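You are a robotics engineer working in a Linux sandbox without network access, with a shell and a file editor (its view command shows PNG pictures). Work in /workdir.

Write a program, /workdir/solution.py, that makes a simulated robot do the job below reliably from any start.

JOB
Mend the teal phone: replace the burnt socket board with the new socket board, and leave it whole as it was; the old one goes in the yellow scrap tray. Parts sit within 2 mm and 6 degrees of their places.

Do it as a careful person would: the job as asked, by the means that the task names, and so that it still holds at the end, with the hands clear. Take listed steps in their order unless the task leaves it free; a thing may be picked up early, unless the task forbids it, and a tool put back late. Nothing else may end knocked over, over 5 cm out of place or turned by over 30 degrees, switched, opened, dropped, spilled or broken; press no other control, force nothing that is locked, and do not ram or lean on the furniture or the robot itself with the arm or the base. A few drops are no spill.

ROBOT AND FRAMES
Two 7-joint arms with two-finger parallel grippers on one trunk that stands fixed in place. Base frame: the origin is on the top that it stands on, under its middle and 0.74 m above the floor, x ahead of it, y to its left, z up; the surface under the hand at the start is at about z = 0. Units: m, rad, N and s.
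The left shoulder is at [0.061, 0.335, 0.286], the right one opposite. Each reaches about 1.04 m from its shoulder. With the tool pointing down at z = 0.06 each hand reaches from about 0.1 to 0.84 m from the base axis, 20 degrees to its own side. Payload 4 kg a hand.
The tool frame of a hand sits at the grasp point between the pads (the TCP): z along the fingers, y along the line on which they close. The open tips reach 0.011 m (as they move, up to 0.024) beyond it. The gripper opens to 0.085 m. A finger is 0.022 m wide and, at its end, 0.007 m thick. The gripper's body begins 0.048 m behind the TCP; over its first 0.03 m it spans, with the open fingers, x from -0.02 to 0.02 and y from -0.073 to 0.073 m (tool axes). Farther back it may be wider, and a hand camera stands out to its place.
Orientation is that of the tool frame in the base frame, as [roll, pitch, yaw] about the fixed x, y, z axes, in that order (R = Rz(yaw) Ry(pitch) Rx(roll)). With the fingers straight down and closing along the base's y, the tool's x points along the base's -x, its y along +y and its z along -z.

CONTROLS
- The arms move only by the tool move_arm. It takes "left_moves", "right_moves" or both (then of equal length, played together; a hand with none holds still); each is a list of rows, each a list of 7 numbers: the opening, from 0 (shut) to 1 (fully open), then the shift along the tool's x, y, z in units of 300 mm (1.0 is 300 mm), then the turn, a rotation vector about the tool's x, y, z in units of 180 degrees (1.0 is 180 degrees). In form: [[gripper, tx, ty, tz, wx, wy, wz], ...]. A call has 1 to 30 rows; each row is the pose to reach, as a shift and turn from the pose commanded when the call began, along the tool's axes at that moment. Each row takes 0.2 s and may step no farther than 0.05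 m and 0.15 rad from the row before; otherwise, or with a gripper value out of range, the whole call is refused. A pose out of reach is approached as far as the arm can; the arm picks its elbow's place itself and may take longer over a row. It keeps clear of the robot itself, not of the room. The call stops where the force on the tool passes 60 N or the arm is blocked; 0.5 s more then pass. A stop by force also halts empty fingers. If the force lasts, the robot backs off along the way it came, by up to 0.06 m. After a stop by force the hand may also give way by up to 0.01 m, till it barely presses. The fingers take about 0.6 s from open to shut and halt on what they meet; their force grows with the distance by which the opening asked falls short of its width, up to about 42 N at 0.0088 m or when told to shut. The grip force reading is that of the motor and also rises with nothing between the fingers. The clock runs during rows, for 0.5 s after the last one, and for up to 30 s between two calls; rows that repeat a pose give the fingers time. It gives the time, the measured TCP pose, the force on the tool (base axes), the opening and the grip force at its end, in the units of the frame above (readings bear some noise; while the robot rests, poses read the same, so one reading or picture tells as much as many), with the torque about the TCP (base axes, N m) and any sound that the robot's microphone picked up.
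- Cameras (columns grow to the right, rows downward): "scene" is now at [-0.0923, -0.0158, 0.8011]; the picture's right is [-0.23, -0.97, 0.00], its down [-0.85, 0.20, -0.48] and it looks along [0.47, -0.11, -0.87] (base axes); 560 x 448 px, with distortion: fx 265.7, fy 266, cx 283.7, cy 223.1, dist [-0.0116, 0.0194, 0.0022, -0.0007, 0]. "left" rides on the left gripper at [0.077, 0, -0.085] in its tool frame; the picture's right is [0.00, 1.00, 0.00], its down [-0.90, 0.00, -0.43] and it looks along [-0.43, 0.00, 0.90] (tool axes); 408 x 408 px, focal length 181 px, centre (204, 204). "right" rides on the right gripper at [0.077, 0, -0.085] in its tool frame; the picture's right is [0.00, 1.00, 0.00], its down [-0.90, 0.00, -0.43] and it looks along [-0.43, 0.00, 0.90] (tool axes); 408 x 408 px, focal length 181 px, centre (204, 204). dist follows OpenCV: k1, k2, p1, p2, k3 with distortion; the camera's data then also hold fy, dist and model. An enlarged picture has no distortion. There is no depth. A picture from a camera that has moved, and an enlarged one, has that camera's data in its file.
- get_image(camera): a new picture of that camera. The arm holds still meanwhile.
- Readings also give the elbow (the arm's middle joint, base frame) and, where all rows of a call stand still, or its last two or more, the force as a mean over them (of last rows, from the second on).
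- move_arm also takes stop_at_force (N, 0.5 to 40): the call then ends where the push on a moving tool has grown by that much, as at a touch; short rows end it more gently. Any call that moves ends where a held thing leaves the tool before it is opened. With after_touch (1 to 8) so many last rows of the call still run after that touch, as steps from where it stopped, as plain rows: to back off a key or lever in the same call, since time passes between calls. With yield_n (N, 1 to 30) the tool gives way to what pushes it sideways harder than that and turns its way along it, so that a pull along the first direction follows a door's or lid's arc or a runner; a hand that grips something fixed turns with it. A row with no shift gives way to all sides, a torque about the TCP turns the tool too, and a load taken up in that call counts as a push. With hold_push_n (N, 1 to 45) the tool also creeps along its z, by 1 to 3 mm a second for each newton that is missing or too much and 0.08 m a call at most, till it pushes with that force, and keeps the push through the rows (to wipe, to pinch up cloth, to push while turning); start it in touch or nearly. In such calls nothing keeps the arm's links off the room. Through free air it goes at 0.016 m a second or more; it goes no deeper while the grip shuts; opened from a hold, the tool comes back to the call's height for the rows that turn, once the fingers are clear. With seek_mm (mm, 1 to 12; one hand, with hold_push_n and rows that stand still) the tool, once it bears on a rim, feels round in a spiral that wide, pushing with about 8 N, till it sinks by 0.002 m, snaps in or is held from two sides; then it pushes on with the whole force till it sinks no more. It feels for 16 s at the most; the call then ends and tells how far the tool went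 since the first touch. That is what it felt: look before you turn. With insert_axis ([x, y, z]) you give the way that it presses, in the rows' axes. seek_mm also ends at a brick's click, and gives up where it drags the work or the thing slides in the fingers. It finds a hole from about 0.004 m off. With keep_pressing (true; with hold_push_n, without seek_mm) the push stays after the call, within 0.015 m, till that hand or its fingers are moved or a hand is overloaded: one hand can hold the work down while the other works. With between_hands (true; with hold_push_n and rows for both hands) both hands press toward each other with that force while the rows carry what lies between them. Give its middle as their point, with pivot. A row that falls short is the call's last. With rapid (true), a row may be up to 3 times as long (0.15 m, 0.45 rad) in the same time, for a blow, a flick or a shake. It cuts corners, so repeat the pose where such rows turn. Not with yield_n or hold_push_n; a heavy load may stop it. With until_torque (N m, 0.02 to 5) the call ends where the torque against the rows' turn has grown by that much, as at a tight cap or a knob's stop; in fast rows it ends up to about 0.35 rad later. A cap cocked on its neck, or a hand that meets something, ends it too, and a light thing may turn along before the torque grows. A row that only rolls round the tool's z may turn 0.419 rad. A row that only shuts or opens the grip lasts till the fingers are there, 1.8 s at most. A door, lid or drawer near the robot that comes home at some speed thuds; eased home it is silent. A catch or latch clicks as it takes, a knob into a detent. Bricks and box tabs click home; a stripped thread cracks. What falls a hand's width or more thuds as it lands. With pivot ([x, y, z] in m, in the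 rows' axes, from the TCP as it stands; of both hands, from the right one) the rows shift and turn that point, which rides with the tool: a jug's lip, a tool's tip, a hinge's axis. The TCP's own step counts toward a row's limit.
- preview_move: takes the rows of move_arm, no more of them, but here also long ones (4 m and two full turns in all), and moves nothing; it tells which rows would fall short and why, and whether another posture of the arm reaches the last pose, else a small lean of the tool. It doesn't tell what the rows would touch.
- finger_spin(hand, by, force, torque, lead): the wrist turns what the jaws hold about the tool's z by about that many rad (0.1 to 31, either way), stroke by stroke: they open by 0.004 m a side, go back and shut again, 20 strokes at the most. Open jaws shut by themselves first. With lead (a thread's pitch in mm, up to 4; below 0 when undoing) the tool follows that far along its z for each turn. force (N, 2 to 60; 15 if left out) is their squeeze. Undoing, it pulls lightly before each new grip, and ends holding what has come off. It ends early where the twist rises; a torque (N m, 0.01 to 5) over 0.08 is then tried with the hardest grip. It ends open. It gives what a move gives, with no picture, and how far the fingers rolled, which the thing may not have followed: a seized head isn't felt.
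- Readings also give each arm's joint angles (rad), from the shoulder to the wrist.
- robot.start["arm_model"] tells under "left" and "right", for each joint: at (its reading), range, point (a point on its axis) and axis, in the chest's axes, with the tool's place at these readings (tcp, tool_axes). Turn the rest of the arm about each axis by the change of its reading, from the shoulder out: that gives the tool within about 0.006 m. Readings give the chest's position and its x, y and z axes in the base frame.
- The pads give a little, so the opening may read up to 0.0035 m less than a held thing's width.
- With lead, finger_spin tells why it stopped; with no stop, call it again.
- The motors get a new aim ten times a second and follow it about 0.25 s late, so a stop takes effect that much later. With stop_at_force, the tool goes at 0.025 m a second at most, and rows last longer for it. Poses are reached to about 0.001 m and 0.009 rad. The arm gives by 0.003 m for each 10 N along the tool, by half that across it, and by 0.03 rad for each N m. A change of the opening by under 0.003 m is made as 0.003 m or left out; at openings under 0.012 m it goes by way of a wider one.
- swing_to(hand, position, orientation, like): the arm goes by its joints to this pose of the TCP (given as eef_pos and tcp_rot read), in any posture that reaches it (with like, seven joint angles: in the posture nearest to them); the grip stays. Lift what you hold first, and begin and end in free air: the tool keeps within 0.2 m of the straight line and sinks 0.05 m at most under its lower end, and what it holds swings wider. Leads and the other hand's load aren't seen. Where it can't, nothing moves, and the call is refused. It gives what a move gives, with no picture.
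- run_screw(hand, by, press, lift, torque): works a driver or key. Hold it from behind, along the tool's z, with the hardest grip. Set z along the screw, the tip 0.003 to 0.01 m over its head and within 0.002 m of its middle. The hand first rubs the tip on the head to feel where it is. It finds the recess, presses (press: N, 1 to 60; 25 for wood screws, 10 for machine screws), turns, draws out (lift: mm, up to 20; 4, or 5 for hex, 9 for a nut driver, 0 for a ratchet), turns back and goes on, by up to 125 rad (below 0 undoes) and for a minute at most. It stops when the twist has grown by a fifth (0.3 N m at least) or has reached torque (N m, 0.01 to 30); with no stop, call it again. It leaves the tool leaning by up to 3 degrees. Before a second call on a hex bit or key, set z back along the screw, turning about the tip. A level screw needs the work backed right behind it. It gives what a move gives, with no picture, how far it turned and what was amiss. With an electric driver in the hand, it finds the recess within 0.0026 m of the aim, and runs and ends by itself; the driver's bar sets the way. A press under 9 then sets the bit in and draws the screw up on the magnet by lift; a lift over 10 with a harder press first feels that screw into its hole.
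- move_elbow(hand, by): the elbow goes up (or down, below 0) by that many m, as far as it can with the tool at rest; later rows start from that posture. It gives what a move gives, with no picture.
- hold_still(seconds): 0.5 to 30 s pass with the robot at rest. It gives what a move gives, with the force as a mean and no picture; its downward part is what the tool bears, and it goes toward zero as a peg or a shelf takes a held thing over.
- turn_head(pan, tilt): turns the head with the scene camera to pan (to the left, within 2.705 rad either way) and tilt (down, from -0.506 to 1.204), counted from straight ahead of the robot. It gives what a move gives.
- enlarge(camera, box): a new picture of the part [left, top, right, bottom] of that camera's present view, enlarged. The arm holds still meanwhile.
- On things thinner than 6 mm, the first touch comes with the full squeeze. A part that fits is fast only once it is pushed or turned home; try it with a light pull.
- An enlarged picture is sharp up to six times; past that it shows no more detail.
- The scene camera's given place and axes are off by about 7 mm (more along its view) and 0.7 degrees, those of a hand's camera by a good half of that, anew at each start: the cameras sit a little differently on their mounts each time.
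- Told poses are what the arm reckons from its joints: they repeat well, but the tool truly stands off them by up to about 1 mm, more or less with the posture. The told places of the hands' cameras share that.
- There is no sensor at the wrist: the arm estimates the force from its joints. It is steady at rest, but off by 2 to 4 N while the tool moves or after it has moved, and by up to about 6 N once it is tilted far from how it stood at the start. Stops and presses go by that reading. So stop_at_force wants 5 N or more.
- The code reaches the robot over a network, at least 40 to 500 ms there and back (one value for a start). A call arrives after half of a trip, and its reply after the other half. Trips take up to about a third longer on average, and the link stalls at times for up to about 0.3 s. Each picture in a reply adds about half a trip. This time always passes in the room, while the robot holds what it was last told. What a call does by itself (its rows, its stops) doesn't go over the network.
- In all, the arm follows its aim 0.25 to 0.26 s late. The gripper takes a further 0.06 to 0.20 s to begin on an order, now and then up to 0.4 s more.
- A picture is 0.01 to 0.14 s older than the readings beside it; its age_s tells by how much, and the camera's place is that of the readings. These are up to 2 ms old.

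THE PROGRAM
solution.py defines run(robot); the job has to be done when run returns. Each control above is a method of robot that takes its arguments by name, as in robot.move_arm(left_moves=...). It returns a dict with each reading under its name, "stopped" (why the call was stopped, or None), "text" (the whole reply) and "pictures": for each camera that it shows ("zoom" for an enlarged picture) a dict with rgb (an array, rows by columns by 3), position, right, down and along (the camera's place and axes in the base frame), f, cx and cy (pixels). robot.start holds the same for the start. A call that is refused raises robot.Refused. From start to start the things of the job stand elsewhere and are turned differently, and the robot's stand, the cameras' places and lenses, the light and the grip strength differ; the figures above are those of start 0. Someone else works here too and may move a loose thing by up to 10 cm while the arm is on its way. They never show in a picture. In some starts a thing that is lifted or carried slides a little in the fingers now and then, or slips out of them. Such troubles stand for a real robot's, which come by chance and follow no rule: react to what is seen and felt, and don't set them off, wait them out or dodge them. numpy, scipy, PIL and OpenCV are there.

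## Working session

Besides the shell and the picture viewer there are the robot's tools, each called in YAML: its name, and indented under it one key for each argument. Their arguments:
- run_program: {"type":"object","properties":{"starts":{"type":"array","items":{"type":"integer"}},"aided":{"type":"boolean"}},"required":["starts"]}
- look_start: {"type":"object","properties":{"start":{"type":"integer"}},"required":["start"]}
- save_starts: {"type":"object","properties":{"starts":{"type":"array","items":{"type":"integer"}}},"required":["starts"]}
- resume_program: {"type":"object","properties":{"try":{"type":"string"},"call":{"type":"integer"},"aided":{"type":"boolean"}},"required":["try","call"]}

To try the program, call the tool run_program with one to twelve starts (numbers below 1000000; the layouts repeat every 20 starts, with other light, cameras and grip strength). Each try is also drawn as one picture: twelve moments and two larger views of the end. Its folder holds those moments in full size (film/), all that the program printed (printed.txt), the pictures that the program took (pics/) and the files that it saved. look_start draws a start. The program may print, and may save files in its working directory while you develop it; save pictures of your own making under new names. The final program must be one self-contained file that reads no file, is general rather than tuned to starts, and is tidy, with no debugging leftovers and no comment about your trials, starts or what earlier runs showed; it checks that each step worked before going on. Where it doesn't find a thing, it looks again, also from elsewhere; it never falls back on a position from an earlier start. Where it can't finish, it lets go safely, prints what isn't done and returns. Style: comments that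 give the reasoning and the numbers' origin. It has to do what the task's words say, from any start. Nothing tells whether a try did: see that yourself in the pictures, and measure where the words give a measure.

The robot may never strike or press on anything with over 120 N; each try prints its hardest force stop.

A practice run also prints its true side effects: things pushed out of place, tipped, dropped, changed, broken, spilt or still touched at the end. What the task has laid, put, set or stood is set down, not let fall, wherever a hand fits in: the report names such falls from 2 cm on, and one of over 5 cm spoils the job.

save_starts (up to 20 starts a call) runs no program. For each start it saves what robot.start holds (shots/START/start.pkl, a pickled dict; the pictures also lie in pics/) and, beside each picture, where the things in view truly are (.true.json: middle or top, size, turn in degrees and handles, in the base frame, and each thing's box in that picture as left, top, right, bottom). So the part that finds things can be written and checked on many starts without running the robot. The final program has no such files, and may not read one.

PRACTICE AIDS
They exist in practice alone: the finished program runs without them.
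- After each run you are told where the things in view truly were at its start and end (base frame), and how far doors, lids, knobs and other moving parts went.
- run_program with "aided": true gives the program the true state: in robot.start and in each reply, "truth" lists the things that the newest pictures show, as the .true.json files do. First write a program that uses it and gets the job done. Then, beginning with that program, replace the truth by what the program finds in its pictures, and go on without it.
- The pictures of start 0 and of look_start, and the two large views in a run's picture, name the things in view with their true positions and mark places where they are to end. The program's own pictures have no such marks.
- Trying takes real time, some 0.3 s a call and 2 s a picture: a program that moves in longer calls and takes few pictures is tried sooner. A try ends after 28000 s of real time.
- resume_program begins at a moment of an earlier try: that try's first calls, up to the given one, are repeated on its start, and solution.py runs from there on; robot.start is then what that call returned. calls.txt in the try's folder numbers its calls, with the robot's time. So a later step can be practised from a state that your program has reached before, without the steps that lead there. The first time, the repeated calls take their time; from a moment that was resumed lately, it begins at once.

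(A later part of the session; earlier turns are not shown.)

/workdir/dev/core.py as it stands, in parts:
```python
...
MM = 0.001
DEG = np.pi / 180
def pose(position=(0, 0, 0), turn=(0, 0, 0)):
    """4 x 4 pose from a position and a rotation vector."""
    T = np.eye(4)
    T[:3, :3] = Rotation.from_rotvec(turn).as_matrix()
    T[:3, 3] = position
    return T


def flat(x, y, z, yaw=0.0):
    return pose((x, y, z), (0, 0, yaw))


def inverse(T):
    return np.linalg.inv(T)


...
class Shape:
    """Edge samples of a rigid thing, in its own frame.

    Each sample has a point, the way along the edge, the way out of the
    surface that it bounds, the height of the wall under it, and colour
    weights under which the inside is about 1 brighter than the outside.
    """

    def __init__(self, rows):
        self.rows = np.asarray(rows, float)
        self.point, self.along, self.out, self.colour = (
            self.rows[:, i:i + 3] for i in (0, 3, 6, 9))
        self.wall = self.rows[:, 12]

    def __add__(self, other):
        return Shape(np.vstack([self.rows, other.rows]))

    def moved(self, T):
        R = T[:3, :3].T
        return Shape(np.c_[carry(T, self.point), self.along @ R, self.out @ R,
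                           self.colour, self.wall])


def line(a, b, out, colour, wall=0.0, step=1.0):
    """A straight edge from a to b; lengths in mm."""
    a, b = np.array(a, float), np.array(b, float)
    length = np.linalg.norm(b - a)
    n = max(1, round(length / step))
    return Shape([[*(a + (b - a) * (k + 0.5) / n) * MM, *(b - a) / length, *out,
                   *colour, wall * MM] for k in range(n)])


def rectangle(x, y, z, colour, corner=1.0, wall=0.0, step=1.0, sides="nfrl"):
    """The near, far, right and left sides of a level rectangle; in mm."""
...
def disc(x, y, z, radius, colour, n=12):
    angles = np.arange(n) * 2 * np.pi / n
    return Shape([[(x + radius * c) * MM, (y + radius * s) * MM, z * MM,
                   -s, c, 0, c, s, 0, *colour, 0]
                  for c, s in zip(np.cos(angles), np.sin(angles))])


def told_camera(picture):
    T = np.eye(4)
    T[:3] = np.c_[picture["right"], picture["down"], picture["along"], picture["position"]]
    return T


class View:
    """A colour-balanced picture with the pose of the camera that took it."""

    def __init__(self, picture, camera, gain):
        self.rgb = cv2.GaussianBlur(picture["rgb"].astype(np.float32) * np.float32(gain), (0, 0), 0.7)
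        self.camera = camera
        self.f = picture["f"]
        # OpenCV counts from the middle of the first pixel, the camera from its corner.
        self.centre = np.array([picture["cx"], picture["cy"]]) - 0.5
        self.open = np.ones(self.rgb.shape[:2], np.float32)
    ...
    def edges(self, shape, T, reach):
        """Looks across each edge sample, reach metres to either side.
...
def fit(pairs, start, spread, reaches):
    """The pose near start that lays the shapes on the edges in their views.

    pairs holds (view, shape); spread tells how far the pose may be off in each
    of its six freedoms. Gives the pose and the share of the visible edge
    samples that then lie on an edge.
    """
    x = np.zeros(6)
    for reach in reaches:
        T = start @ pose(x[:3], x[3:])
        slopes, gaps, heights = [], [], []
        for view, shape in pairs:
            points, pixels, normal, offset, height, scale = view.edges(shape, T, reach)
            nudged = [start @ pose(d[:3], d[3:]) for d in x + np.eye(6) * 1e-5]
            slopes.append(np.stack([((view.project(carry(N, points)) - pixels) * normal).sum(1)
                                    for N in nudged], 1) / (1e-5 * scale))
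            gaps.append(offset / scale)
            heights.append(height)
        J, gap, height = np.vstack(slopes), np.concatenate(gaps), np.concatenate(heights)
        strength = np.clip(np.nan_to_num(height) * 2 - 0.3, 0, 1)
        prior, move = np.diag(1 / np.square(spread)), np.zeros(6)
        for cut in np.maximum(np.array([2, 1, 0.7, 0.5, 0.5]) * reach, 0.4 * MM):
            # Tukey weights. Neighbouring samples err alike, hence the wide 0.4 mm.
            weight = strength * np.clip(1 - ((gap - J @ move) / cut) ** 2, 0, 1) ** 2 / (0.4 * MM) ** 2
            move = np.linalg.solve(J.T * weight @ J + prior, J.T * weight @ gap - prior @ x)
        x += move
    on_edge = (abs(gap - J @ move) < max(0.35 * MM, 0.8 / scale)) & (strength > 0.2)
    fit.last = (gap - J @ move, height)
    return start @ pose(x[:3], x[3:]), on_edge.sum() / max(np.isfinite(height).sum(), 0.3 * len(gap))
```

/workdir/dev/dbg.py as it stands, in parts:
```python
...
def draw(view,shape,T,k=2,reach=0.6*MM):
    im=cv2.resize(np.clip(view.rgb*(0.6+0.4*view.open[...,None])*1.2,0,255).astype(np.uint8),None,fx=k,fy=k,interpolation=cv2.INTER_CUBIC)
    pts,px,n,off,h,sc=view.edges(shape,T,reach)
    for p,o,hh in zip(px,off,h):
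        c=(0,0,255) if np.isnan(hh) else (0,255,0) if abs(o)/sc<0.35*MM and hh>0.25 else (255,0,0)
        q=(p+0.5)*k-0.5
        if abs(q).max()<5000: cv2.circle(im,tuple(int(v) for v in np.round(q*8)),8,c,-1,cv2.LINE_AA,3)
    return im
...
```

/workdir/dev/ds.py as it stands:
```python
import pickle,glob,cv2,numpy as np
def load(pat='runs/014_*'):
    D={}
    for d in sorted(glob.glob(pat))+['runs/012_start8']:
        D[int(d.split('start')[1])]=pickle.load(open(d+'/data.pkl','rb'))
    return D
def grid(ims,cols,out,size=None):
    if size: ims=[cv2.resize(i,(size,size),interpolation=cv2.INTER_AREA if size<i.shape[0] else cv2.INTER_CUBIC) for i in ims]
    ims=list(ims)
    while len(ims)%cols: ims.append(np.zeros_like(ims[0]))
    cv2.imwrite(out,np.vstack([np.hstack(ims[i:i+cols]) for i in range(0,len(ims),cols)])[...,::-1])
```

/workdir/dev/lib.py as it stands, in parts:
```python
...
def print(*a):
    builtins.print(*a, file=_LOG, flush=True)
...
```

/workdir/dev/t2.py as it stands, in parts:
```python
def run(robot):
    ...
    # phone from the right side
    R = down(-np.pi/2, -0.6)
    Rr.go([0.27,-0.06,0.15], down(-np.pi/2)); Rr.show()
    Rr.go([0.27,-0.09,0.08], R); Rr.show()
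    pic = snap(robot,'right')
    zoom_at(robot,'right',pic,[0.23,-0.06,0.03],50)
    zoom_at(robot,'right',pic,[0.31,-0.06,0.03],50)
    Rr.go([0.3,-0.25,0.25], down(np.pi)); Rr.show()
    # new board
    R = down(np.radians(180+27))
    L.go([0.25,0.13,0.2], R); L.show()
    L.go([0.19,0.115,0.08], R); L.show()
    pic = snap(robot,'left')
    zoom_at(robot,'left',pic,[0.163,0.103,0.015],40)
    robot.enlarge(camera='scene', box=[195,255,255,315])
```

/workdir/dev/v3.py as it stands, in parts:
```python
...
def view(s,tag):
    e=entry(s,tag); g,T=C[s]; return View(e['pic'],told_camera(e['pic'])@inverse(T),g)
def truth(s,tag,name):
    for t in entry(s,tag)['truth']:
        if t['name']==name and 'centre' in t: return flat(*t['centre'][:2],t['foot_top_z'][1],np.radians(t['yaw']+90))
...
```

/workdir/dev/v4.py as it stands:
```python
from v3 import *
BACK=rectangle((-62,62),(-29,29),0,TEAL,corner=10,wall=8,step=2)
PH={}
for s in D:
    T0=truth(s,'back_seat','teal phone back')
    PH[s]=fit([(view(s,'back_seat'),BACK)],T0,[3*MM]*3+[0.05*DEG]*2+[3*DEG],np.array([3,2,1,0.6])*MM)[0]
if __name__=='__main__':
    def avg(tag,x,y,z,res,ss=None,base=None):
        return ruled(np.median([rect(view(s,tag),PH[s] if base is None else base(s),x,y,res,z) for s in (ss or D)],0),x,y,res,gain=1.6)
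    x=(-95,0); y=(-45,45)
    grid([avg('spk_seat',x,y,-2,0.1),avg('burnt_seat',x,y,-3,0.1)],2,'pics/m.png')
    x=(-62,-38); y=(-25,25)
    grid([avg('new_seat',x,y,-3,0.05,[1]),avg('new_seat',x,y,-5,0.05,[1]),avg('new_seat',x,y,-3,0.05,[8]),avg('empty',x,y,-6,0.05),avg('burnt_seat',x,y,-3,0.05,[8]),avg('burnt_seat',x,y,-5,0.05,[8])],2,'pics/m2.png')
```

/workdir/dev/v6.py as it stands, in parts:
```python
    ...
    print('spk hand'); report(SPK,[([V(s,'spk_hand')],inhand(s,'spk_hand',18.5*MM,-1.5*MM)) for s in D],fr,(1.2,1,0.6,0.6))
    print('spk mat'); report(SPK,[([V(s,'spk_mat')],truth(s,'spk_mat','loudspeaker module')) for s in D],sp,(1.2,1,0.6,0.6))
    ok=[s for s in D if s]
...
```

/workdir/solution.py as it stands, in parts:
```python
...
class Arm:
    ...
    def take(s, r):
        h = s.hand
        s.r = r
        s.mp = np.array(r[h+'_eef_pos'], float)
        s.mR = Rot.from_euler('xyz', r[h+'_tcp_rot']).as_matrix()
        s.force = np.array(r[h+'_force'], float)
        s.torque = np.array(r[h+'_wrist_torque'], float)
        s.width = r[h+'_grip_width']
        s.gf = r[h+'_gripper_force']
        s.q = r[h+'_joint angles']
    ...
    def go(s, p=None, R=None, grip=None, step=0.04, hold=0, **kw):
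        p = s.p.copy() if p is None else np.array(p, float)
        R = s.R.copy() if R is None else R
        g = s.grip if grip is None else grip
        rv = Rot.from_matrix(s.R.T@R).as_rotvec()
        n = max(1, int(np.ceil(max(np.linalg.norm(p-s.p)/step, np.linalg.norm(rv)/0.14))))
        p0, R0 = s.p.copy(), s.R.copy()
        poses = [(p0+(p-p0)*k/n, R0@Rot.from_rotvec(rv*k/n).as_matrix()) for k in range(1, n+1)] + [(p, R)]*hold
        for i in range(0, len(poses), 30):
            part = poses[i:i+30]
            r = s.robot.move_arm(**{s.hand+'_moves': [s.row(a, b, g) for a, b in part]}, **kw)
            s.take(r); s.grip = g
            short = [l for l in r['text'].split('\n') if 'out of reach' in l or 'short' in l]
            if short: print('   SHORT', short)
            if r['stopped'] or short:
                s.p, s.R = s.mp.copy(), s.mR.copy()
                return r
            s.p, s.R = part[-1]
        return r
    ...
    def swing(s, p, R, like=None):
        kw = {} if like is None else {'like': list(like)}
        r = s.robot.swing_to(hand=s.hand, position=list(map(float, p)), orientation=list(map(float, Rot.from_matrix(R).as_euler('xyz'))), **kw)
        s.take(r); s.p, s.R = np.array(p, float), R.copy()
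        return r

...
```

```bash
cd /workdir; export PYTHONPATH=dev:$PYTHONPATH; cat >> dev/core.py <<'E'


def top_view(view, image, corner, size, z, cell):
    """The image as seen from straight above, for things at height z.

    Rows run along x from corner, columns along y, cell metres each.
    """
    lens = np.array([[view.f, 0, view.centre[0]], [0, view.f, view.centre[1]], [0, 0, 1]])
    plane = np.array([[0, cell, corner[0]], [cell, 0, corner[1]], [0, 0, z], [0, 0, 1]])
    return cv2.warpPerspective(image, lens @ inverse(view.camera)[:3] @ plane, (size[1], size[0]),
                               flags=cv2.INTER_LINEAR | cv2.WARP_INVERSE_MAP)


def search(view, shape, z, low, high, yaws, cell, allowed=None):
    """The level pose at height z, between low and high, that meets the most edges."""
    rows = shape.rows[::max(1, len(shape.rows) // 80)]
    rim = int(np.linalg.norm(rows[:, :2], axis=1).max() / cell) + 2
    nx, ny = np.ceil((np.asarray(high) - low) / cell).astype(int)
    corner, size = np.asarray(low) - rim * cell, (nx + 2 * rim, ny + 2 * rim)
    x, y = (np.float32(corner[i] + cell * np.arange(size[i])) for i in (0, 1))
    eye, levels, steps = view.camera[:2, 3], {}, {}

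    def step_map(colour, height, wall, way):
        out = np.array([np.cos(way * np.pi / 8), np.sin(way * np.pi / 8)])
        if colour not in levels:
            level = np.where(view.open > 0, view.rgb @ np.float32(colour) + 1000, 0)
            levels[colour] = cv2.GaussianBlur(level.astype(np.float32), (0, 0), 0.5)
        sides = []
        for h in {height, height - wall}:
            inside, outside = (top_view(view, levels[colour], corner + s * 1.3 * cell * out, size, h, cell)
                               for s in (-1, 1))
            sides.append((h, np.clip(inside - outside, -1, 1) * (np.minimum(inside, outside) > 990)))
        facing = (eye[0] - x)[:, None] * out[0] + (eye[1] - y) * out[1] > 0
        return np.int8(100 * np.where(facing, min(sides, key=lambda s: s[0])[1], max(sides, key=lambda s: s[0])[1]))

    mask = 1 if allowed is None else allowed(x[rim:rim + nx, None], y[None, rim:rim + ny])
    best = (-1.0, None)
    for yaw in yaws:
        turned = Shape(rows).moved(flat(0, 0, z, yaw))
        total = np.zeros((nx, ny), np.int16)
        for p, out, colour, wall in zip(turned.point, turned.out, turned.colour, turned.wall):
            key = tuple(colour), p[2], wall, round(np.arctan2(out[1], out[0]) * 8 / np.pi) % 16
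            if key not in steps:
                steps[key] = step_map(*key)
            i, j = rim + np.round(p[:2] / cell).astype(int)
            total += steps[key][i:i + nx, j:j + ny]
        i, j = np.unravel_index((total * mask).argmax(), total.shape)
        score = (total * mask)[i, j] / (100 * len(rows))
        if score > best[0]:
            best = score, flat(x[rim + i], y[rim + j], z, yaw)
    return best
E
cat > dev/shapes.py <<'E'
from core import *
GREY = np.ones(3) / 3
TEAL = np.array([-1, 0, 1]) / 50
RED = np.array([1, -1, 0]) / 80
BLUE = np.array([-0.7, -0.3, 1]) / 45
BROWN = np.array([1, 0, -1]) / 20
YELLOW = np.array([1, 0, -1]) / 80
def join(l): return Shape(np.vstack([s.rows for s in l]))
def both(make): return make(1)+make(-1)
BACK = rectangle((-62,62),(-29,29),0,TEAL,corner=10,wall=8,step=2.5)+rectangle((33.4,57.5),(7.5,22.5),0,-TEAL,corner=4)
HOLDER = rectangle((-73.9,-62.6),(-16.8,16.8),-8.3,RED,corner=2)+both(lambda s: disc(-74.4,40*s,-25,3.6,GREY/50))
LABEL = rectangle((-23.7,10),(-21,21),-2,GREY/70,sides='nrl')
SLITS = join([rectangle((-12.7,-4.7),(y-0.65,y+0.65),0.45,GREY/25,corner=0.5,step=2.3) for y in range(-15,16,3)])
PATCHES = rectangle((4.25,10.45),(-17.6,-8.4),0.45,GREY/50)+rectangle((1.8,12.9),(0,18.15),0.45,GREY/50,corner=2)
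SPEAKER = SLITS+PATCHES
NEW = both(lambda s: line((-6.8,6*s,-2),(-6.8,18*s,-2),(-1,0,0),BLUE,wall=1)+line((6.55,6*s,-2),(6.55,13*s,-2),(1,0,0),BLUE)
    +line((-4.5,14*s,0),(5,14*s,0),(0,s,0),BLUE,step=0.7)+line((-6,4.6*s,0),(0,4.6*s,0),(0,s,0),-BLUE))+line((0.7,-3.5,0),(0.7,3.5,0),(1,0,0),GREY/60)
OLD = both(lambda s: line((-6.7,6*s,-2),(-6.7,18*s,-2),(-1,0,0),BROWN,wall=1)+line((6.55,6*s,-2),(6.55,13*s,-2),(1,0,0),BROWN)
    +line((-4.5,14*s,0),(5,14*s,0),(0,-s,0),GREY/18)+line((5.5,15*s,0),(5.5,19*s,0),(1,0,0),BROWN)+line((-4.5,20*s,0),(4.5,20*s,0),(0,s,0),BROWN))
TRAY = rectangle((-45,45),(-55,55),0,YELLOW,corner=10,wall=22,step=3)
E
cat > dev/v7.py <<'E'
from v5 import *
from shapes import *
import time
lo,hi=(0.06,-0.42),(0.48,0.28)
ims=[]
for s in D:
    g,Tc=C[s]
    vs=[View(e['pic'],told_camera(e['pic']),g) for e in D[s] if e['tag']=='overz']
    for name,sh,z,st,cell,full in (('teal phone back',BACK,0.035,3,1.5*MM,360),('yellow scrap tray',TRAY,0.022,4,2*MM,180),('new socket board',NEW,0.016,6,1*MM,360)):
        t=time.time()
        T0=truth(s,'over',name)
        out=[]
        for v in vs+[View(D[s][0]['pic'],told_camera(D[s][0]['pic']),g)]:
            sc,T=search(v,sh,z,lo,hi,np.arange(0,full,st)*DEG,cell)
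            T2,q=fit([(v,sh)],T,[3*MM]*3+[0.1*DEG]*2+[4*DEG],np.array([3,2,1.5])*MM)
            d=six(inverse(T0)@T2) if T0 is not None else np.zeros(6)
            out.append('%.2f %.2f (%.0f %.0f %.0f %.0f)'%(sc,q,d[0],d[1],d[2],d[5]))
            if s==1 and sc>0.5: ims.append(draw(v,sh,T2))
        print(s,name[:8],out,round(time.time()-t,1))
grid(ims,4,'pics/m.png',500)
E
python3 dev/v7.py
```

```text
0 teal pho ['0.51 1.00 (-1 -3 2 1)', '0.99 0.99 (-1 -3 2 0)', '0.71 0.80 (-1 -3 7 1)'] 1.9
0 yellow s ['0.99 1.00 (1 -5 -3 1)', '0.23 0.83 (5 78 0 84)', '0.91 0.78 (0 -2 2 0)'] 0.7
0 new sock ['0.33 0.38 (86 -213 1 153)', '0.90 0.91 (-2 -1 -1 0)', '0.57 0.87 (-3 -3 3 -2)'] 4.0
1 teal pho ['0.45 1.00 (1 0 4 0)', '0.93 0.99 (1 1 5 0)', '0.68 0.78 (1 1 9 0)'] 2.0
1 yellow s ['0.99 0.78 (2 1 3 -180)', '0.19 0.81 (118 110 -0 110)', '0.96 0.78 (2 3 7 -180)'] 0.7
1 new sock ['0.30 0.29 (70 -132 0 30)', '0.71 0.79 (-1 2 0 -0)', '0.43 0.84 (-0 4 -3 4)'] 3.9
10 teal pho ['0.32 0.98 (-1 -4 0 0)', '0.57 1.00 (-1 -4 1 0)', '0.76 0.95 (-1 -4 2 0)'] 2.0
10 yellow s ['0.24 0.38 (-186 89 -0 -73)', '1.00 1.00 (0 4 -3 0)', '0.99 1.00 (-0 4 -1 0)'] 0.7
10 new sock ['0.33 0.31 (-169 -126 -0 -20)', '0.32 0.28 (-239 -71 -0 -128)', '0.39 1.00 (-6 -5 6 -2)'] 3.4
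16 teal pho ['0.45 1.00 (-4 -0 6 -0)', '0.87 0.96 (-4 0 7 -0)', '0.69 0.81 (-4 0 11 -0)'] 1.8
16 yellow s ['0.97 0.77 (-4 -3 4 179)', '0.19 0.83 (55 131 -0 113)', '0.89 0.72 (-6 -5 -1 180)'] 0.7
16 new sock ['0.30 0.28 (-2 -150 0 -16)', '0.89 0.84 (-3 4 0 -0)', '0.56 0.85 (-3 2 7 -2)'] 3.3
19 teal pho ['0.45 1.00 (1 -0 5 -0)', '0.94 1.00 (1 -0 5 0)', '0.77 0.95 (1 -0 8 0)'] 1.8
19 yellow s ['0.99 1.00 (3 -2 1 -180)', '0.24 0.81 (28 143 -0 110)', '0.92 0.78 (2 0 5 -180)'] 0.7
19 new sock ['0.33 0.29 (30 -155 0 38)', '0.79 0.91 (0 3 1 -1)', '0.44 0.79 (1 5 -0 4)'] 3.3
2 teal pho ['0.57 1.00 (-4 -1 7 -0)', '0.33 0.19 (-63 294 2 -93)', '0.76 0.96 (-4 -0 9 -0)'] 1.8
2 yellow s ['0.54 1.00 (-3 -7 2 -1)', '0.14 0.07 (41 492 0 -5)', '0.80 0.72 (-3 -8 1 -1)'] 0.7
2 new sock ['0.90 0.82 (-4 -2 4 0)', '0.26 0.14 (-39 240 -0 179)', '0.48 0.91 (-3 -1 10 -3)'] 3.5
4 teal pho ['0.43 1.00 (-3 1 5 -0)', '0.88 1.00 (-3 1 6 0)', '0.74 0.95 (-3 1 8 -0)'] 2.1
4 yellow s ['0.92 0.98 (-3 -1 3 180)', '0.21 0.81 (66 130 -0 99)', '0.83 0.72 (-4 -2 1 180)'] 0.7
4 new sock ['0.32 0.28 (143 -63 0 33)', '0.88 0.76 (-5 1 2 -0)', '0.64 0.84 (-2 -0 8 -1)'] 3.2
7 teal pho ['0.51 1.00 (4 -3 -4 -0)', '0.99 1.00 (4 -3 -4 -0)', '0.73 0.89 (4 -3 -2 -0)'] 1.7
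7 yellow s ['0.95 1.00 (1 -5 -7 -0)', '0.22 0.86 (148 46 0 68)', '0.93 1.00 (0 -7 -9 -0)'] 0.7
7 new sock ['0.35 0.38 (194 -98 0 -158)', '0.94 0.95 (5 -1 -4 -1)', '0.67 0.94 (7 -2 0 -1)'] 3.0
9 teal pho ['0.59 1.00 (-0 -7 3 -0)', '1.00 1.00 (-0 -7 3 -0)', '0.79 0.95 (-0 -7 5 -0)'] 1.7
9 yellow s ['0.97 1.00 (2 -8 -0 -180)', '0.25 0.28 (-17 254 -0 112)', '0.92 0.75 (2 -10 -3 -180)'] 0.6
9 new sock ['0.35 0.36 (87 -196 0 170)', '0.88 0.81 (-0 -5 -1 -1)', '0.50 0.88 (-0 -5 -0 -4)'] 3.2
8 teal pho ['0.48 1.00 (-5 -2 7 0)', '0.38 0.21 (-79 202 -0 98)', '0.69 0.76 (-5 -1 10 0)'] 1.7
8 yellow s ['0.90 1.00 (-5 -4 6 -180)', '0.40 1.00 (-5 -4 5 -180)', '0.88 1.00 (-4 -4 9 -180)'] 0.6
8 new sock ['0.28 0.28 (-113 -191 -0 -24)', '0.77 0.71 (-5 0 -0 -0)', '0.40 0.86 (-3 3 -4 5)'] 3.1
```

```bash
cd /workdir; cat > dev/sol.py <<'E'
"""Replaces the burnt socket board of the teal phone.

The right arm does the work, in the order of the leaflet: back off, loudspeaker
out, burnt board into the tray, new board onto its two pins, loudspeaker in,
back on. Every thing is found by laying a model of its edges on pictures of the
hand camera, whose mounting is first measured on the gripper's own fingers.

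A part's frame has its origin in the middle of its top face, z up and x along
the phone, from the socket end to the camera end. The phone's frame is that of
its seated back. Sizes of parts were measured on top views of them.
"""
import itertools

import cv2
import numpy as np
from scipy.spatial.transform import Rotation

MM = 0.001
DEG = np.pi / 180


class Setback(Exception):
    """A step went wrong, and may be tried again."""


class Stuck(Exception):
    """The job can't go on."""


# ---------------------------------------------------------------- poses

def pose(position=(0, 0, 0), turn=(0, 0, 0)):
    """4 x 4 pose from a position and a rotation vector."""
    T = np.eye(4)
    T[:3, :3] = Rotation.from_rotvec(turn).as_matrix()
    T[:3, 3] = position
    return T


def flat(x, y, z, yaw=0.0):
    return pose((x, y, z), (0, 0, yaw))


def raised(T, by):
    return flat(0, 0, by) @ T


def at_height(T, z):
    return raised(T, z - T[2, 3])


def inverse(T):
    return np.linalg.inv(T)


def carry(T, points):
    return np.asarray(points, float) @ T[:3, :3].T + T[:3, 3]


def turn_of(T):
    return Rotation.from_matrix(T[:3, :3]).as_rotvec()


def yaw_of(T):
    """Taken from y, which a part shares with the tool that grips it."""
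    return np.arctan2(-T[0, 1], T[1, 1])


def tilt_of(T):
    return np.arccos(min(abs(T[2, 2]), 1.0))


def levelled(T):
    return flat(*T[:3, 3], yaw_of(T))


def wrap(angle, period=2 * np.pi):
    return (angle + period / 2) % period - period / 2


def within(A, B, distance, angle):
    D = inverse(A) @ B
    return np.linalg.norm(D[:3, 3]) < distance and np.linalg.norm(turn_of(D)) < angle


# From a level frame to the tool's: fingers down, the camera on the -x side.
DOWN = pose(turn=(0, np.pi, 0))


# ---------------------------------------------------------------- edge models

class Shape:
    """Edge samples of a rigid thing, in its own frame.

    Each sample has a point, the way along the edge, the way out of the surface
    that it bounds, colour weights under which the inside is about 1 brighter
    than the outside, and the height of the wall under it.
    """

    def __init__(self, rows):
        self.rows = np.asarray(rows, float)
        self.point, self.along, self.out, self.colour = (
            self.rows[:, i:i + 3] for i in (0, 3, 6, 9))
        self.wall = self.rows[:, 12]

    def __add__(self, other):
        return joined([self, other])

    def moved(self, T):
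        R = T[:3, :3].T
        return Shape(np.c_[carry(T, self.point), self.along @ R, self.out @ R,
                           self.colour, self.wall])

    def and_mirrored(self):
        return self + self.moved(np.diag([1.0, -1.0, 1.0, 1.0]))


def joined(shapes):
    return Shape(np.vstack([shape.rows for shape in shapes]))


def line(a, b, out, colour, wall=0.0, step=1.0):
    """A straight edge from a to b; lengths in mm."""
    a, b = np.array(a, float), np.array(b, float)
    length = np.linalg.norm(b - a)
    n = max(1, round(length / step))
    return Shape([[*(a + (b - a) * (k + 0.5) / n) * MM, *(b - a) / length, *out,
                   *colour, wall * MM] for k in range(n)])


def rectangle(x, y, z, colour, corner=1.0, wall=0.0, step=1.0):
    """The sides of a level rectangle, short of its rounded corners; in mm."""
    (x0, x1), (y0, y1), c = x, y, corner
    return joined(line(a, b, out, colour, wall, step) for a, b, out in [
        ((x0, y0 + c, z), (x0, y1 - c, z), (-1, 0, 0)),
        ((x1, y0 + c, z), (x1, y1 - c, z), (1, 0, 0)),
        ((x0 + c, y0, z), (x1 - c, y0, z), (0, -1, 0)),
        ((x0 + c, y1, z), (x1 - c, y1, z), (0, 1, 0))])


def disc(x, y, z, radius, colour):
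    angles = np.arange(12) * np.pi / 6
    return Shape([[(x + radius * c) * MM, (y + radius * s) * MM, z * MM,
                   -s, c, 0, c, s, 0, *colour, 0]
                  for c, s in zip(np.cos(angles), np.sin(angles))])


# Pictures are balanced so that the green mat has this colour, whatever the light.
MAT = np.array([80.0, 125.0, 105.0])
# Colour weights, divided by the usual step in grey levels at such an edge.
GREY = np.ones(3) / 3
TEAL = np.array([-1, 0, 1]) / 50
RED = np.array([1, -1, 0]) / 80
BLUE = np.array([-0.7, -0.3, 1]) / 45
BROWN = np.array([1, 0, -1]) / 20
YELLOW = np.array([1, 0, -1]) / 80
NOT_MAT = np.array([0.7, -1, 0]) / 35

# The outline and the camera window, which tells the ends apart.
BACK = (rectangle((-62, 62), (-29, 29), 0, TEAL, corner=10, wall=8, step=2.5)
        + rectangle((33.4, 57.5), (7.5, 22.5), 0, -TEAL, corner=4))
# Black on black, so only its eleven slits and two bright patches count.
SPEAKER = (joined(rectangle((-12.7, -4.7), (y - 0.65, y + 0.65), 0.45, GREY / 25,
                            corner=0.5, step=2.3) for y in range(-15, 16, 3))
           + rectangle((4.25, 10.45), (-17.6, -8.4), 0.45, GREY / 50)
           + rectangle((1.8, 12.9), (0, 18.15), 0.45, GREY / 50, corner=2))
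# The long edges of the blue card, its metal end blocks and its socket.
NEW_BOARD = joined([
    line((-6.8, 6, -2), (-6.8, 18, -2), (-1, 0, 0), BLUE, wall=1),
    line((6.55, 6, -2), (6.55, 13, -2), (1, 0, 0), BLUE),
    line((-4.5, 14, 0), (5, 14, 0), (0, 1, 0), BLUE, step=0.7),
    line((-6, 4.6, 0), (0, 4.6, 0), (0, 1, 0), -BLUE),
    line((0.7, 0, 0), (0.7, 3.5, 0), (1, 0, 0), GREY / 60)]).and_mirrored()
# The long edges of the brown card and its tarnished end blocks.
BURNT_BOARD = joined([
    line((-6.7, 6, -2), (-6.7, 18, -2), (-1, 0, 0), BROWN, wall=1),
    line((6.55, 6, -2), (6.55, 13, -2), (1, 0, 0), BROWN),
    line((-4.5, 14, 0), (5, 14, 0), (0, -1, 0), GREY / 18),
    line((5.5, 15, 0), (5.5, 19, 0), (1, 0, 0), BROWN),
    line((-4.5, 20, 0), (4.5, 20, 0), (0, 1, 0), BROWN)]).and_mirrored()
BOARD_ON_YELLOW = rectangle((-6.7, 6.3), (-20, 20), -1, -1.5 * YELLOW, wall=2)
TRAY = rectangle((-45, 45), (-55, 55), 0, YELLOW, corner=10, wall=22, step=3)
# The holder's red pad and screws, and the battery's white label.
OPEN_PHONE = (rectangle((-73.9, -62.6), (-16.8, 16.8), -8.3, RED, corner=2)
              + joined([disc(-74.4, 40, -25, 3.6, GREY / 50),
                        line((-23.7, 0, -2), (-23.7, 20, -2), (-1, 0, 0), GREY / 70),
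                        line((-22, 21, -2), (9, 21, -2), (0, 1, 0), GREY / 70)]).and_mirrored())


def tip_reach(opening):
    """How far the fingertips stand out past the TCP: they swing on 57.5 mm links."""
    return np.sqrt(0.0575 ** 2 - (opening / 2 - 0.0055) ** 2) - 0.0333


def finger_pads(opening):
    """The pads' outline as the hand camera sees it, in the tool's frame.

    A pad is 22 x 37.4 x 6.6 mm, with corners of 5 mm radius at its tip.
    """
    y, z = opening / 2 / MM + 0.1, tip_reach(opening) / MM
    return joined([
        line((10.3, y + 1, z - 2.4), (10.3, y + 6, z - 2.4), (0, 0, 1), NOT_MAT, step=0.4),
        line((6, y, z), (-6, y, z), (0, 0, 1), NOT_MAT),
        line((-11, y, z - 6), (-11, y, z - 36), (-1, 0, 0), NOT_MAT, step=1.5),
        line((-11, y + 0.5, z - 37.4), (-11, y + 3, z - 37.4), (-1, 0, 0), NOT_MAT, step=0.25),
        line((11, y + 6.55, z - 5), (11, y + 6.55, z - 8), (0, 1, 0), NOT_MAT, step=0.5),
    ]).and_mirrored()


# ---------------------------------------------------------------- seeing

def told_camera(picture):
    T = np.eye(4)
    T[:3] = np.c_[picture["right"], picture["down"], picture["along"], picture["position"]]
    return T


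def sample(image, pixels):
    return cv2.remap(image, pixels.astype(np.float32), None, cv2.INTER_LINEAR)


class View:
    """A colour-balanced picture with the pose of the camera that took it."""

    def __init__(self, picture, camera, gain):
        balanced = picture["rgb"].astype(np.float32) * np.float32(gain)
        self.rgb = cv2.GaussianBlur(balanced, (0, 0), 0.7)
        self.camera = camera
        self.f = picture["f"]
        # OpenCV counts from the middle of the first pixel, the camera from its corner.
        self.centre = np.array([picture["cx"], picture["cy"]]) - 0.5
        self.clear = np.ones(self.rgb.shape[:2], np.float32)

    def project(self, points):
        local = carry(inverse(self.camera), points)
        return self.centre + self.f * local[..., :2] / np.maximum(local[..., 2:], 0.01)

    def hide(self, corners):
        """Marks what lies behind the convex body with these corners as unseen."""
        hull = cv2.convexHull(np.round(self.project(corners)).astype(np.int32))
        cv2.fillConvexPoly(self.clear, hull, 0.0)

    def from_above(self, image, corner, size, z, cell):
        """A top view of the image for things at height z: rows along x, columns along y."""
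        lens = np.array([[self.f, 0, self.centre[0]], [0, self.f, self.centre[1]], [0, 0, 1]])
        plane = np.array([[0, cell, corner[0]], [cell, 0, corner[1]], [0, 0, z], [0, 0, 1]])
        return cv2.warpPerspective(image, lens @ inverse(self.camera)[:3] @ plane,
                                   (int(size[1]), int(size[0])),
                                   flags=cv2.INTER_LINEAR | cv2.WARP_INVERSE_MAP)

    def edges(self, shape, T, reach):
        """Looks across each edge sample of the shape at T, reach metres to either side.

        Gives the samples' points, pixels and outward normals in the picture, the
        offset in pixels and the height of the best colour step (NaN where it
        is unseen), and the pixels to a metre.
        """
        # A wall that faces the camera has the colour of the top, so its foot is the edge.
        eye = carry(inverse(T), self.camera[:3, 3])
        points = shape.point.copy()
        points[:, 2] -= shape.wall * (((eye - points) * shape.out).sum(1) > 0)
        world, R = carry(T, points), T[:3, :3].T
        pixels = self.project(world)
        along = self.project(world + shape.along @ R * MM) - pixels
        normal = along[:, ::-1] * [1, -1] / np.linalg.norm(along, axis=1, keepdims=True)
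        out = self.project(world + shape.out @ R * MM) - pixels
        normal *= np.sign((normal * out).sum(1, keepdims=True))
        scale = self.f / max(carry(inverse(self.camera), world)[:, 2].mean(), 0.01)

        n = int(np.ceil(reach * scale)) + 1
        offsets = np.arange(-n - 2, n + 3)
        across = pixels[:, None] + offsets[None, :, None] * normal[:, None]
        level = (sample(self.rgb, across) * shape.colour[:, None]).sum(2)
        slope, step = level[:, 1:-3] - level[:, 3:-1], level[:, :-4] - level[:, 4:]
        peak = (slope[:, 1:-1] >= slope[:, :-2]) & (slope[:, 1:-1] >= slope[:, 2:])
        merit = np.minimum(step[:, 1:-1], 1.0) * peak * (1 - 0.5 * (offsets[3:-3] / n) ** 2)
        row, best = np.arange(len(points)), merit.argmax(1) + 1
        a, b, c = (slope[row, best + k] for k in (-1, 0, 1))
        offset = best - n + np.clip(0.5 * (c - a) / np.maximum(2 * b - a - c, 1e-6), -0.5, 0.5)
        height = np.where(merit.max(1) > 0, step[row, best], 0.0)
        seen = sample(self.clear, pixels[:, None] + [[[-3], [3]]] * normal[:, None]).min(1) > 0.99
        return points, pixels, normal, offset, np.where(seen, height, np.nan), scale


def fit(pairs, start, spread, reaches=(2.0, 1.2, 0.8, 0.6)):
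    """The pose near start that lays the shapes on the edges in their views.

    pairs holds (view, shape). spread tells how far start may be off along and
    about its axes, in mm and degrees; reaches, in mm, how far each round looks.
    Also gives the share of the samples in sight that then lie on an edge.
    """
    prior = np.diag(1 / np.square(np.multiply(spread, [MM] * 3 + [DEG] * 3)))
    x = np.zeros(6)
    for reach in np.multiply(reaches, MM):
        T = start @ pose(x[:3], x[3:])
        nudged = [start @ pose(d[:3], d[3:]) for d in x + np.eye(6) * 1e-5]
        slopes, gaps, heights = [], [], []
        for view, shape in pairs:
            points, pixels, normal, offset, height, scale = view.edges(shape, T, reach)
            slopes.append(np.stack([((view.project(carry(N, points)) - pixels) * normal).sum(1)
                                    for N in nudged], 1) / (1e-5 * scale))
            gaps.append(offset / scale)
            heights.append(height)
        J, gap, height = np.vstack(slopes), np.concatenate(gaps), np.concatenate(heights)
        strength = np.clip(np.nan_to_num(height) * 2 - 0.3, 0, 1)
        move = np.zeros(6)
        for cut in np.maximum(np.array([2, 1, 0.7, 0.5, 0.5]) * reach, 0.4 * MM):
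            # Tukey's weights. A sample is good to 0.1 mm, but neighbours err alike.
            weight = strength * np.clip(1 - ((gap - J @ move) / cut) ** 2, 0, 1) ** 2
            weighted = J.T * weight / (0.4 * MM) ** 2
            move = np.linalg.solve(weighted @ J + prior, weighted @ gap - prior @ x)
        x += move
    on_edge = (abs(gap - J @ move) < max(0.35 * MM, 0.8 / scale)) & (strength > 0.2)
    share = on_edge.sum() / max(np.isfinite(height).sum(), 0.5 * len(gap))
    return start @ pose(x[:3], x[3:]), share


def search(view, shape, middle, half, yaws, cell, allowed=None):
    """The level pose, up to half from middle in x and y, that meets the most edges.

    Gives a score from 0 to 1 with it. allowed(x, y) may rule places out.
    """
    thinned = Shape(shape.rows[::max(1, len(shape.rows) // 80)])
    rim = int(np.linalg.norm(thinned.point[:, :2], axis=1).max() / cell) + 2
    nx, ny = np.ceil(2 * np.broadcast_to(half, 2) / cell).astype(int)
    corner = np.asarray(middle[:2]) - half - rim * cell
    size = nx + 2 * rim, ny + 2 * rim
    x, y = (corner[i] + cell * np.arange(size[i]) for i in (0, 1))
    eye, levels, steps = view.camera[:2, 3], {}, {}

    def step_map(colour, height, wall, way):
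        """The colour step at each place, for one of 16 ways out of the shape."""
        if colour not in levels:
            levels[colour] = np.where(view.clear > 0, view.rgb @ np.float32(colour) + 1000, 0)
        out = np.array([np.cos(way * np.pi / 8), np.sin(way * np.pi / 8)])

        def step_at(z):
            inside, outside = (view.from_above(levels[colour], corner + side * cell * out,
                                               size, z, cell) for side in (-1.3, 1.3))
            return np.clip(inside - outside, -1, 1) * (np.minimum(inside, outside) > 990)

        step = step_at(height)
        if wall:
            facing = (eye[0] - x)[:, None] * out[0] + (eye[1] - y) * out[1] > 0
            step = np.where(facing, step_at(height - wall), step)
        return (100 * step).astype(np.int8)

    mask = 1 if allowed is None else allowed(x[rim:rim + nx, None], y[None, rim:rim + ny])
    best = -1.0, None
    for yaw in yaws:
        turned = thinned.moved(flat(0, 0, middle[2], yaw))
        total = np.zeros((nx, ny), np.int16)
        for point, out, colour, wall in zip(turned.point, turned.out, turned.colour, turned.wall):
            key = tuple(colour), point[2], wall, round(np.arctan2(out[1], out[0]) * 8 / np.pi) % 16
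            if key not in steps:
                steps[key] = step_map(*key)
            i, j = rim + np.round(point[:2] / cell).astype(int)
            total += steps[key][i:i + nx, j:j + ny]
        total *= mask
        i, j = np.unravel_index(total.argmax(), total.shape)
        score = total[i, j] / (100 * len(thinned.rows))
        if score > best[0]:
            best = score, flat(x[rim + i], y[rim + j], middle[2], yaw)
    return best


# ---------------------------------------------------------------- the bench

SHOULDER = np.array([0.061, -0.335])
# With the fingers straight down, the arm can't fold closer than this to its shoulder.
TOO_CLOSE = 0.255
# The stretch of the bench that the hand camera overlooks: its middle and half its size.
BENCH, BENCH_HALF = np.array([0.27, -0.07]), np.array([0.23, 0.38])


class Mat:
    """A map of the bare green mat, from a picture taken high above it."""

    CELL = 2 * MM

    def __init__(self, view):
        self.corner = BENCH - BENCH_HALF
        size = np.round(2 * BENCH_HALF / self.CELL)
        colour = cv2.blur(view.from_above(view.rgb, self.corner, size, 0.0, self.CELL), (2, 2)) / MAT
        # Shade changes the mat's brightness, but its hue by less than a tenth.
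        light = colour.mean(2)
        bare = (np.ptp(colour, axis=2) < 0.14 * light) & (light > 0.45) & (light < 1.6)
        self.bare = cv2.medianBlur(bare.astype(np.uint8), 5)
        # Things up to 0.14 m wide stand on the mat; the leaflet, which shows
        # pictures of the same things, is wider and stays outside.
        padded = np.pad(self.bare, 40)
        disk = cv2.getStructuringElement(cv2.MORPH_ELLIPSE, (71, 71))
        self.extent = cv2.morphologyEx(padded, cv2.MORPH_CLOSE, disk)[40:-40, 40:-40] > 0

    def index(self, value, axis):
        cells = np.round((value - self.corner[axis]) / self.CELL).astype(int)
        return np.clip(cells, 0, self.bare.shape[axis] - 1)

    def covers(self, x, y):
        return self.extent[self.index(x, 0), self.index(y, 1)]

    def take(self, middle, half):
        rows, columns = (slice(self.index(middle[i] - half[i], i), self.index(middle[i] + half[i], i))
                         for i in (0, 1))
        self.bare[rows, columns] = 0

    def free_spot(self, half, near):
        """A bare place of this half size, with 25 mm of room if it can be, close to near."""
        box = np.ones(2 * np.ceil(np.divide(half, self.CELL)).astype(int) + 1, np.uint8)
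        fits = cv2.erode(self.bare, box, borderValue=0)
        room = cv2.distanceTransform(fits, cv2.DIST_L2, 3) * self.CELL
        x, y = self.corner[:, None, None] + self.CELL * np.indices(fits.shape)
        # Beyond x = 0.17 m the hand camera stays clear of the robot's mast.
        good = (room > 4 * MM) & (x > 0.17) & (np.hypot(x - SHOULDER[0], y - SHOULDER[1]) > TOO_CLOSE + 0.015)
        if not good.any():
            raise Stuck("there is no free place on the mat")
        merit = np.where(good, np.minimum(room, 0.025) - 0.06 * np.hypot(x - near[0], y - near[1]), -1)
        best = np.unravel_index(merit.argmax(), merit.shape)
        return np.array([x[best], y[best]])


class Thing:
    """Something to be found by its shape; size is in mm along its x, y and z."""

    def __init__(self, name, shape, size):
        self.name, self.shape = name, shape
        self.size = np.multiply(size, MM)
        self.radius = np.hypot(*self.size[:2]) / 2
        self.pose = None

    def corners(self, T):
        return carry(T, list(itertools.product((-0.5, 0.5), (-0.5, 0.5), (-1, 0))) * self.size)

    def yaws(self, about=0.0, span=np.pi):
        """Steps that move its ends by 2.5 mm, which the search tolerates."""
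        n = int(np.ceil(span * self.radius / (2.5 * MM)))
        return about + np.linspace(-span, span, 2 * n + 1)


class Part(Thing):
    """A part of the phone, gripped across its y.

    seat is its x and z in the phone, grip the x at which the fingers take it and
    the depth of their tips under its top, gap the room on either side of it
    between the open fingers, and thumb the x at which to press it till it snaps;
    all in mm.
    """

    def __init__(self, name, shape, size, seat, grip, gap, thumb=None):
        super().__init__(name, shape, size)
        self.width = self.size[1]
        self.opening = self.width + 2 * gap * MM
        self.seat = flat(seat[0] * MM, 0, seat[1] * MM)
        self.grip = flat(grip[0] * MM, 0, tip_reach(self.width) - grip[1] * MM) @ DOWN
        self.thumb = None if thumb is None else flat(thumb * MM, 0, tip_reach(0)) @ DOWN


# ---------------------------------------------------------------- moving

FULL_OPENING = 0.085


class Hand:
    """One arm: at is where its TCP is, aim where it was last sent."""

    def __init__(self, robot, side):
        self.robot, self.side = robot, side
        self.read(robot.start)
        self.aim, self.opening = self.at, FULL_OPENING

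    def read(self, reply):
        self.at = pose(reply[self.side + "_eef_pos"],
                       Rotation.from_euler("xyz", reply[self.side + "_tcp_rot"]).as_rotvec())
        self.width = reply[self.side + "_grip_width"]
        self.force = np.array(reply[self.side + "_force"])
        self.heard = " ".join(l for l in reply["text"].splitlines() if l.startswith("heard"))

    def move(self, target, step=0.04, **guard):
        """Goes straight to target, step metres a row; tells whether it ran to the end."""
        way = inverse(self.aim) @ target
        shift, turn = way[:3, 3], turn_of(way)
        # A row may turn by 0.15 rad, and a call may have 30 rows.
        n = max(1, int(np.ceil(max(np.linalg.norm(shift) / step, np.linalg.norm(turn) / 0.12))))
        share = min(1.0, 30 / n)
        rows = [[self.opening / FULL_OPENING, *(shift * k / n / 0.3).tolist(),
                 *(turn * k / n / np.pi).tolist()] for k in range(1, min(n, 30) + 1)]
        reply = self.robot.move_arm(**{self.side + "_moves": rows}, **guard)
        self.read(reply)
        if reply["stopped"] or "out of reach" in reply["text"]:
            self.aim = self.at
            return False
        self.aim = self.aim @ pose(shift * share, turn * share)
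        return share == 1.0 or self.move(target, step, **guard)

    def fingers(self, opening):
        self.opening = opening
        self.move(self.aim)

    def shift(self, by, step=0.04, **guard):
        return self.move(pose(by) @ self.aim, step, **guard)

    def settle(self, target):
        """Takes out the up to 1 mm by which friction leaves the tool off its aim."""
        for _ in range(3):
            if within(self.at, target, 0.3 * MM, 0.4 * DEG):
                break
            if not self.move(self.aim @ inverse(self.at) @ target):
                break

    def lower(self, z, step, force):
        """Goes down to z, or till it touches; tells how far above z it ends.

        The force reading wanders by a few newtons, so a stop counts as a touch
        only once the hand gets no farther.
        """
        for _ in range(3):
            before = self.at[2, 3]
            if self.shift((0, 0, z - before), step, stop_at_force=force):
                break
            if self.at[2, 3] < z + 1.5 * MM or self.at[2, 3] > before - 1.0 * MM:
                break
        return self.at[2, 3] - z

    def swing(self, target, posture):
        self.read(self.robot.swing_to(
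            hand=self.side, position=target[:3, 3].tolist(), like=posture,
            orientation=Rotation.from_matrix(target[:3, :3]).as_euler("xyz").tolist()))
        self.aim = target


# ---------------------------------------------------------------- the job

# The phone's top is 35 mm up. At this TCP height a carried part clears it by
# 8 mm or more, and has less than 5 cm to fall if it slips.
CARRY_HEIGHT = 0.066
EMPTY_HEIGHT = 0.075
# Places to look from; the first one shows the whole working stretch of the bench.
LOOKOUTS = [(0.29, -0.06), (0.22, 0.0), (0.32, -0.2), (0.3, 0.1)]
LOOKOUT_HEIGHT = 0.27
# What a loose part may lie on: the mat or tray, the parts board or holder, the phone.
SUPPORTS = (0.002, 0.013, 0.029)
TRAY_RIM, TRAY_FLOOR = 0.022, 0.004
# The rim of the open body lies this far under the phone's top, and stops the fingertips.
BODY_RIM = 5 * MM
# Turned by more than this, the hand camera would swing toward the leaflet.
MOST_YAW = 100 * DEG
GOOD_FIT = 0.7


class Job:
    def __init__(self, robot):
        self.robot = robot
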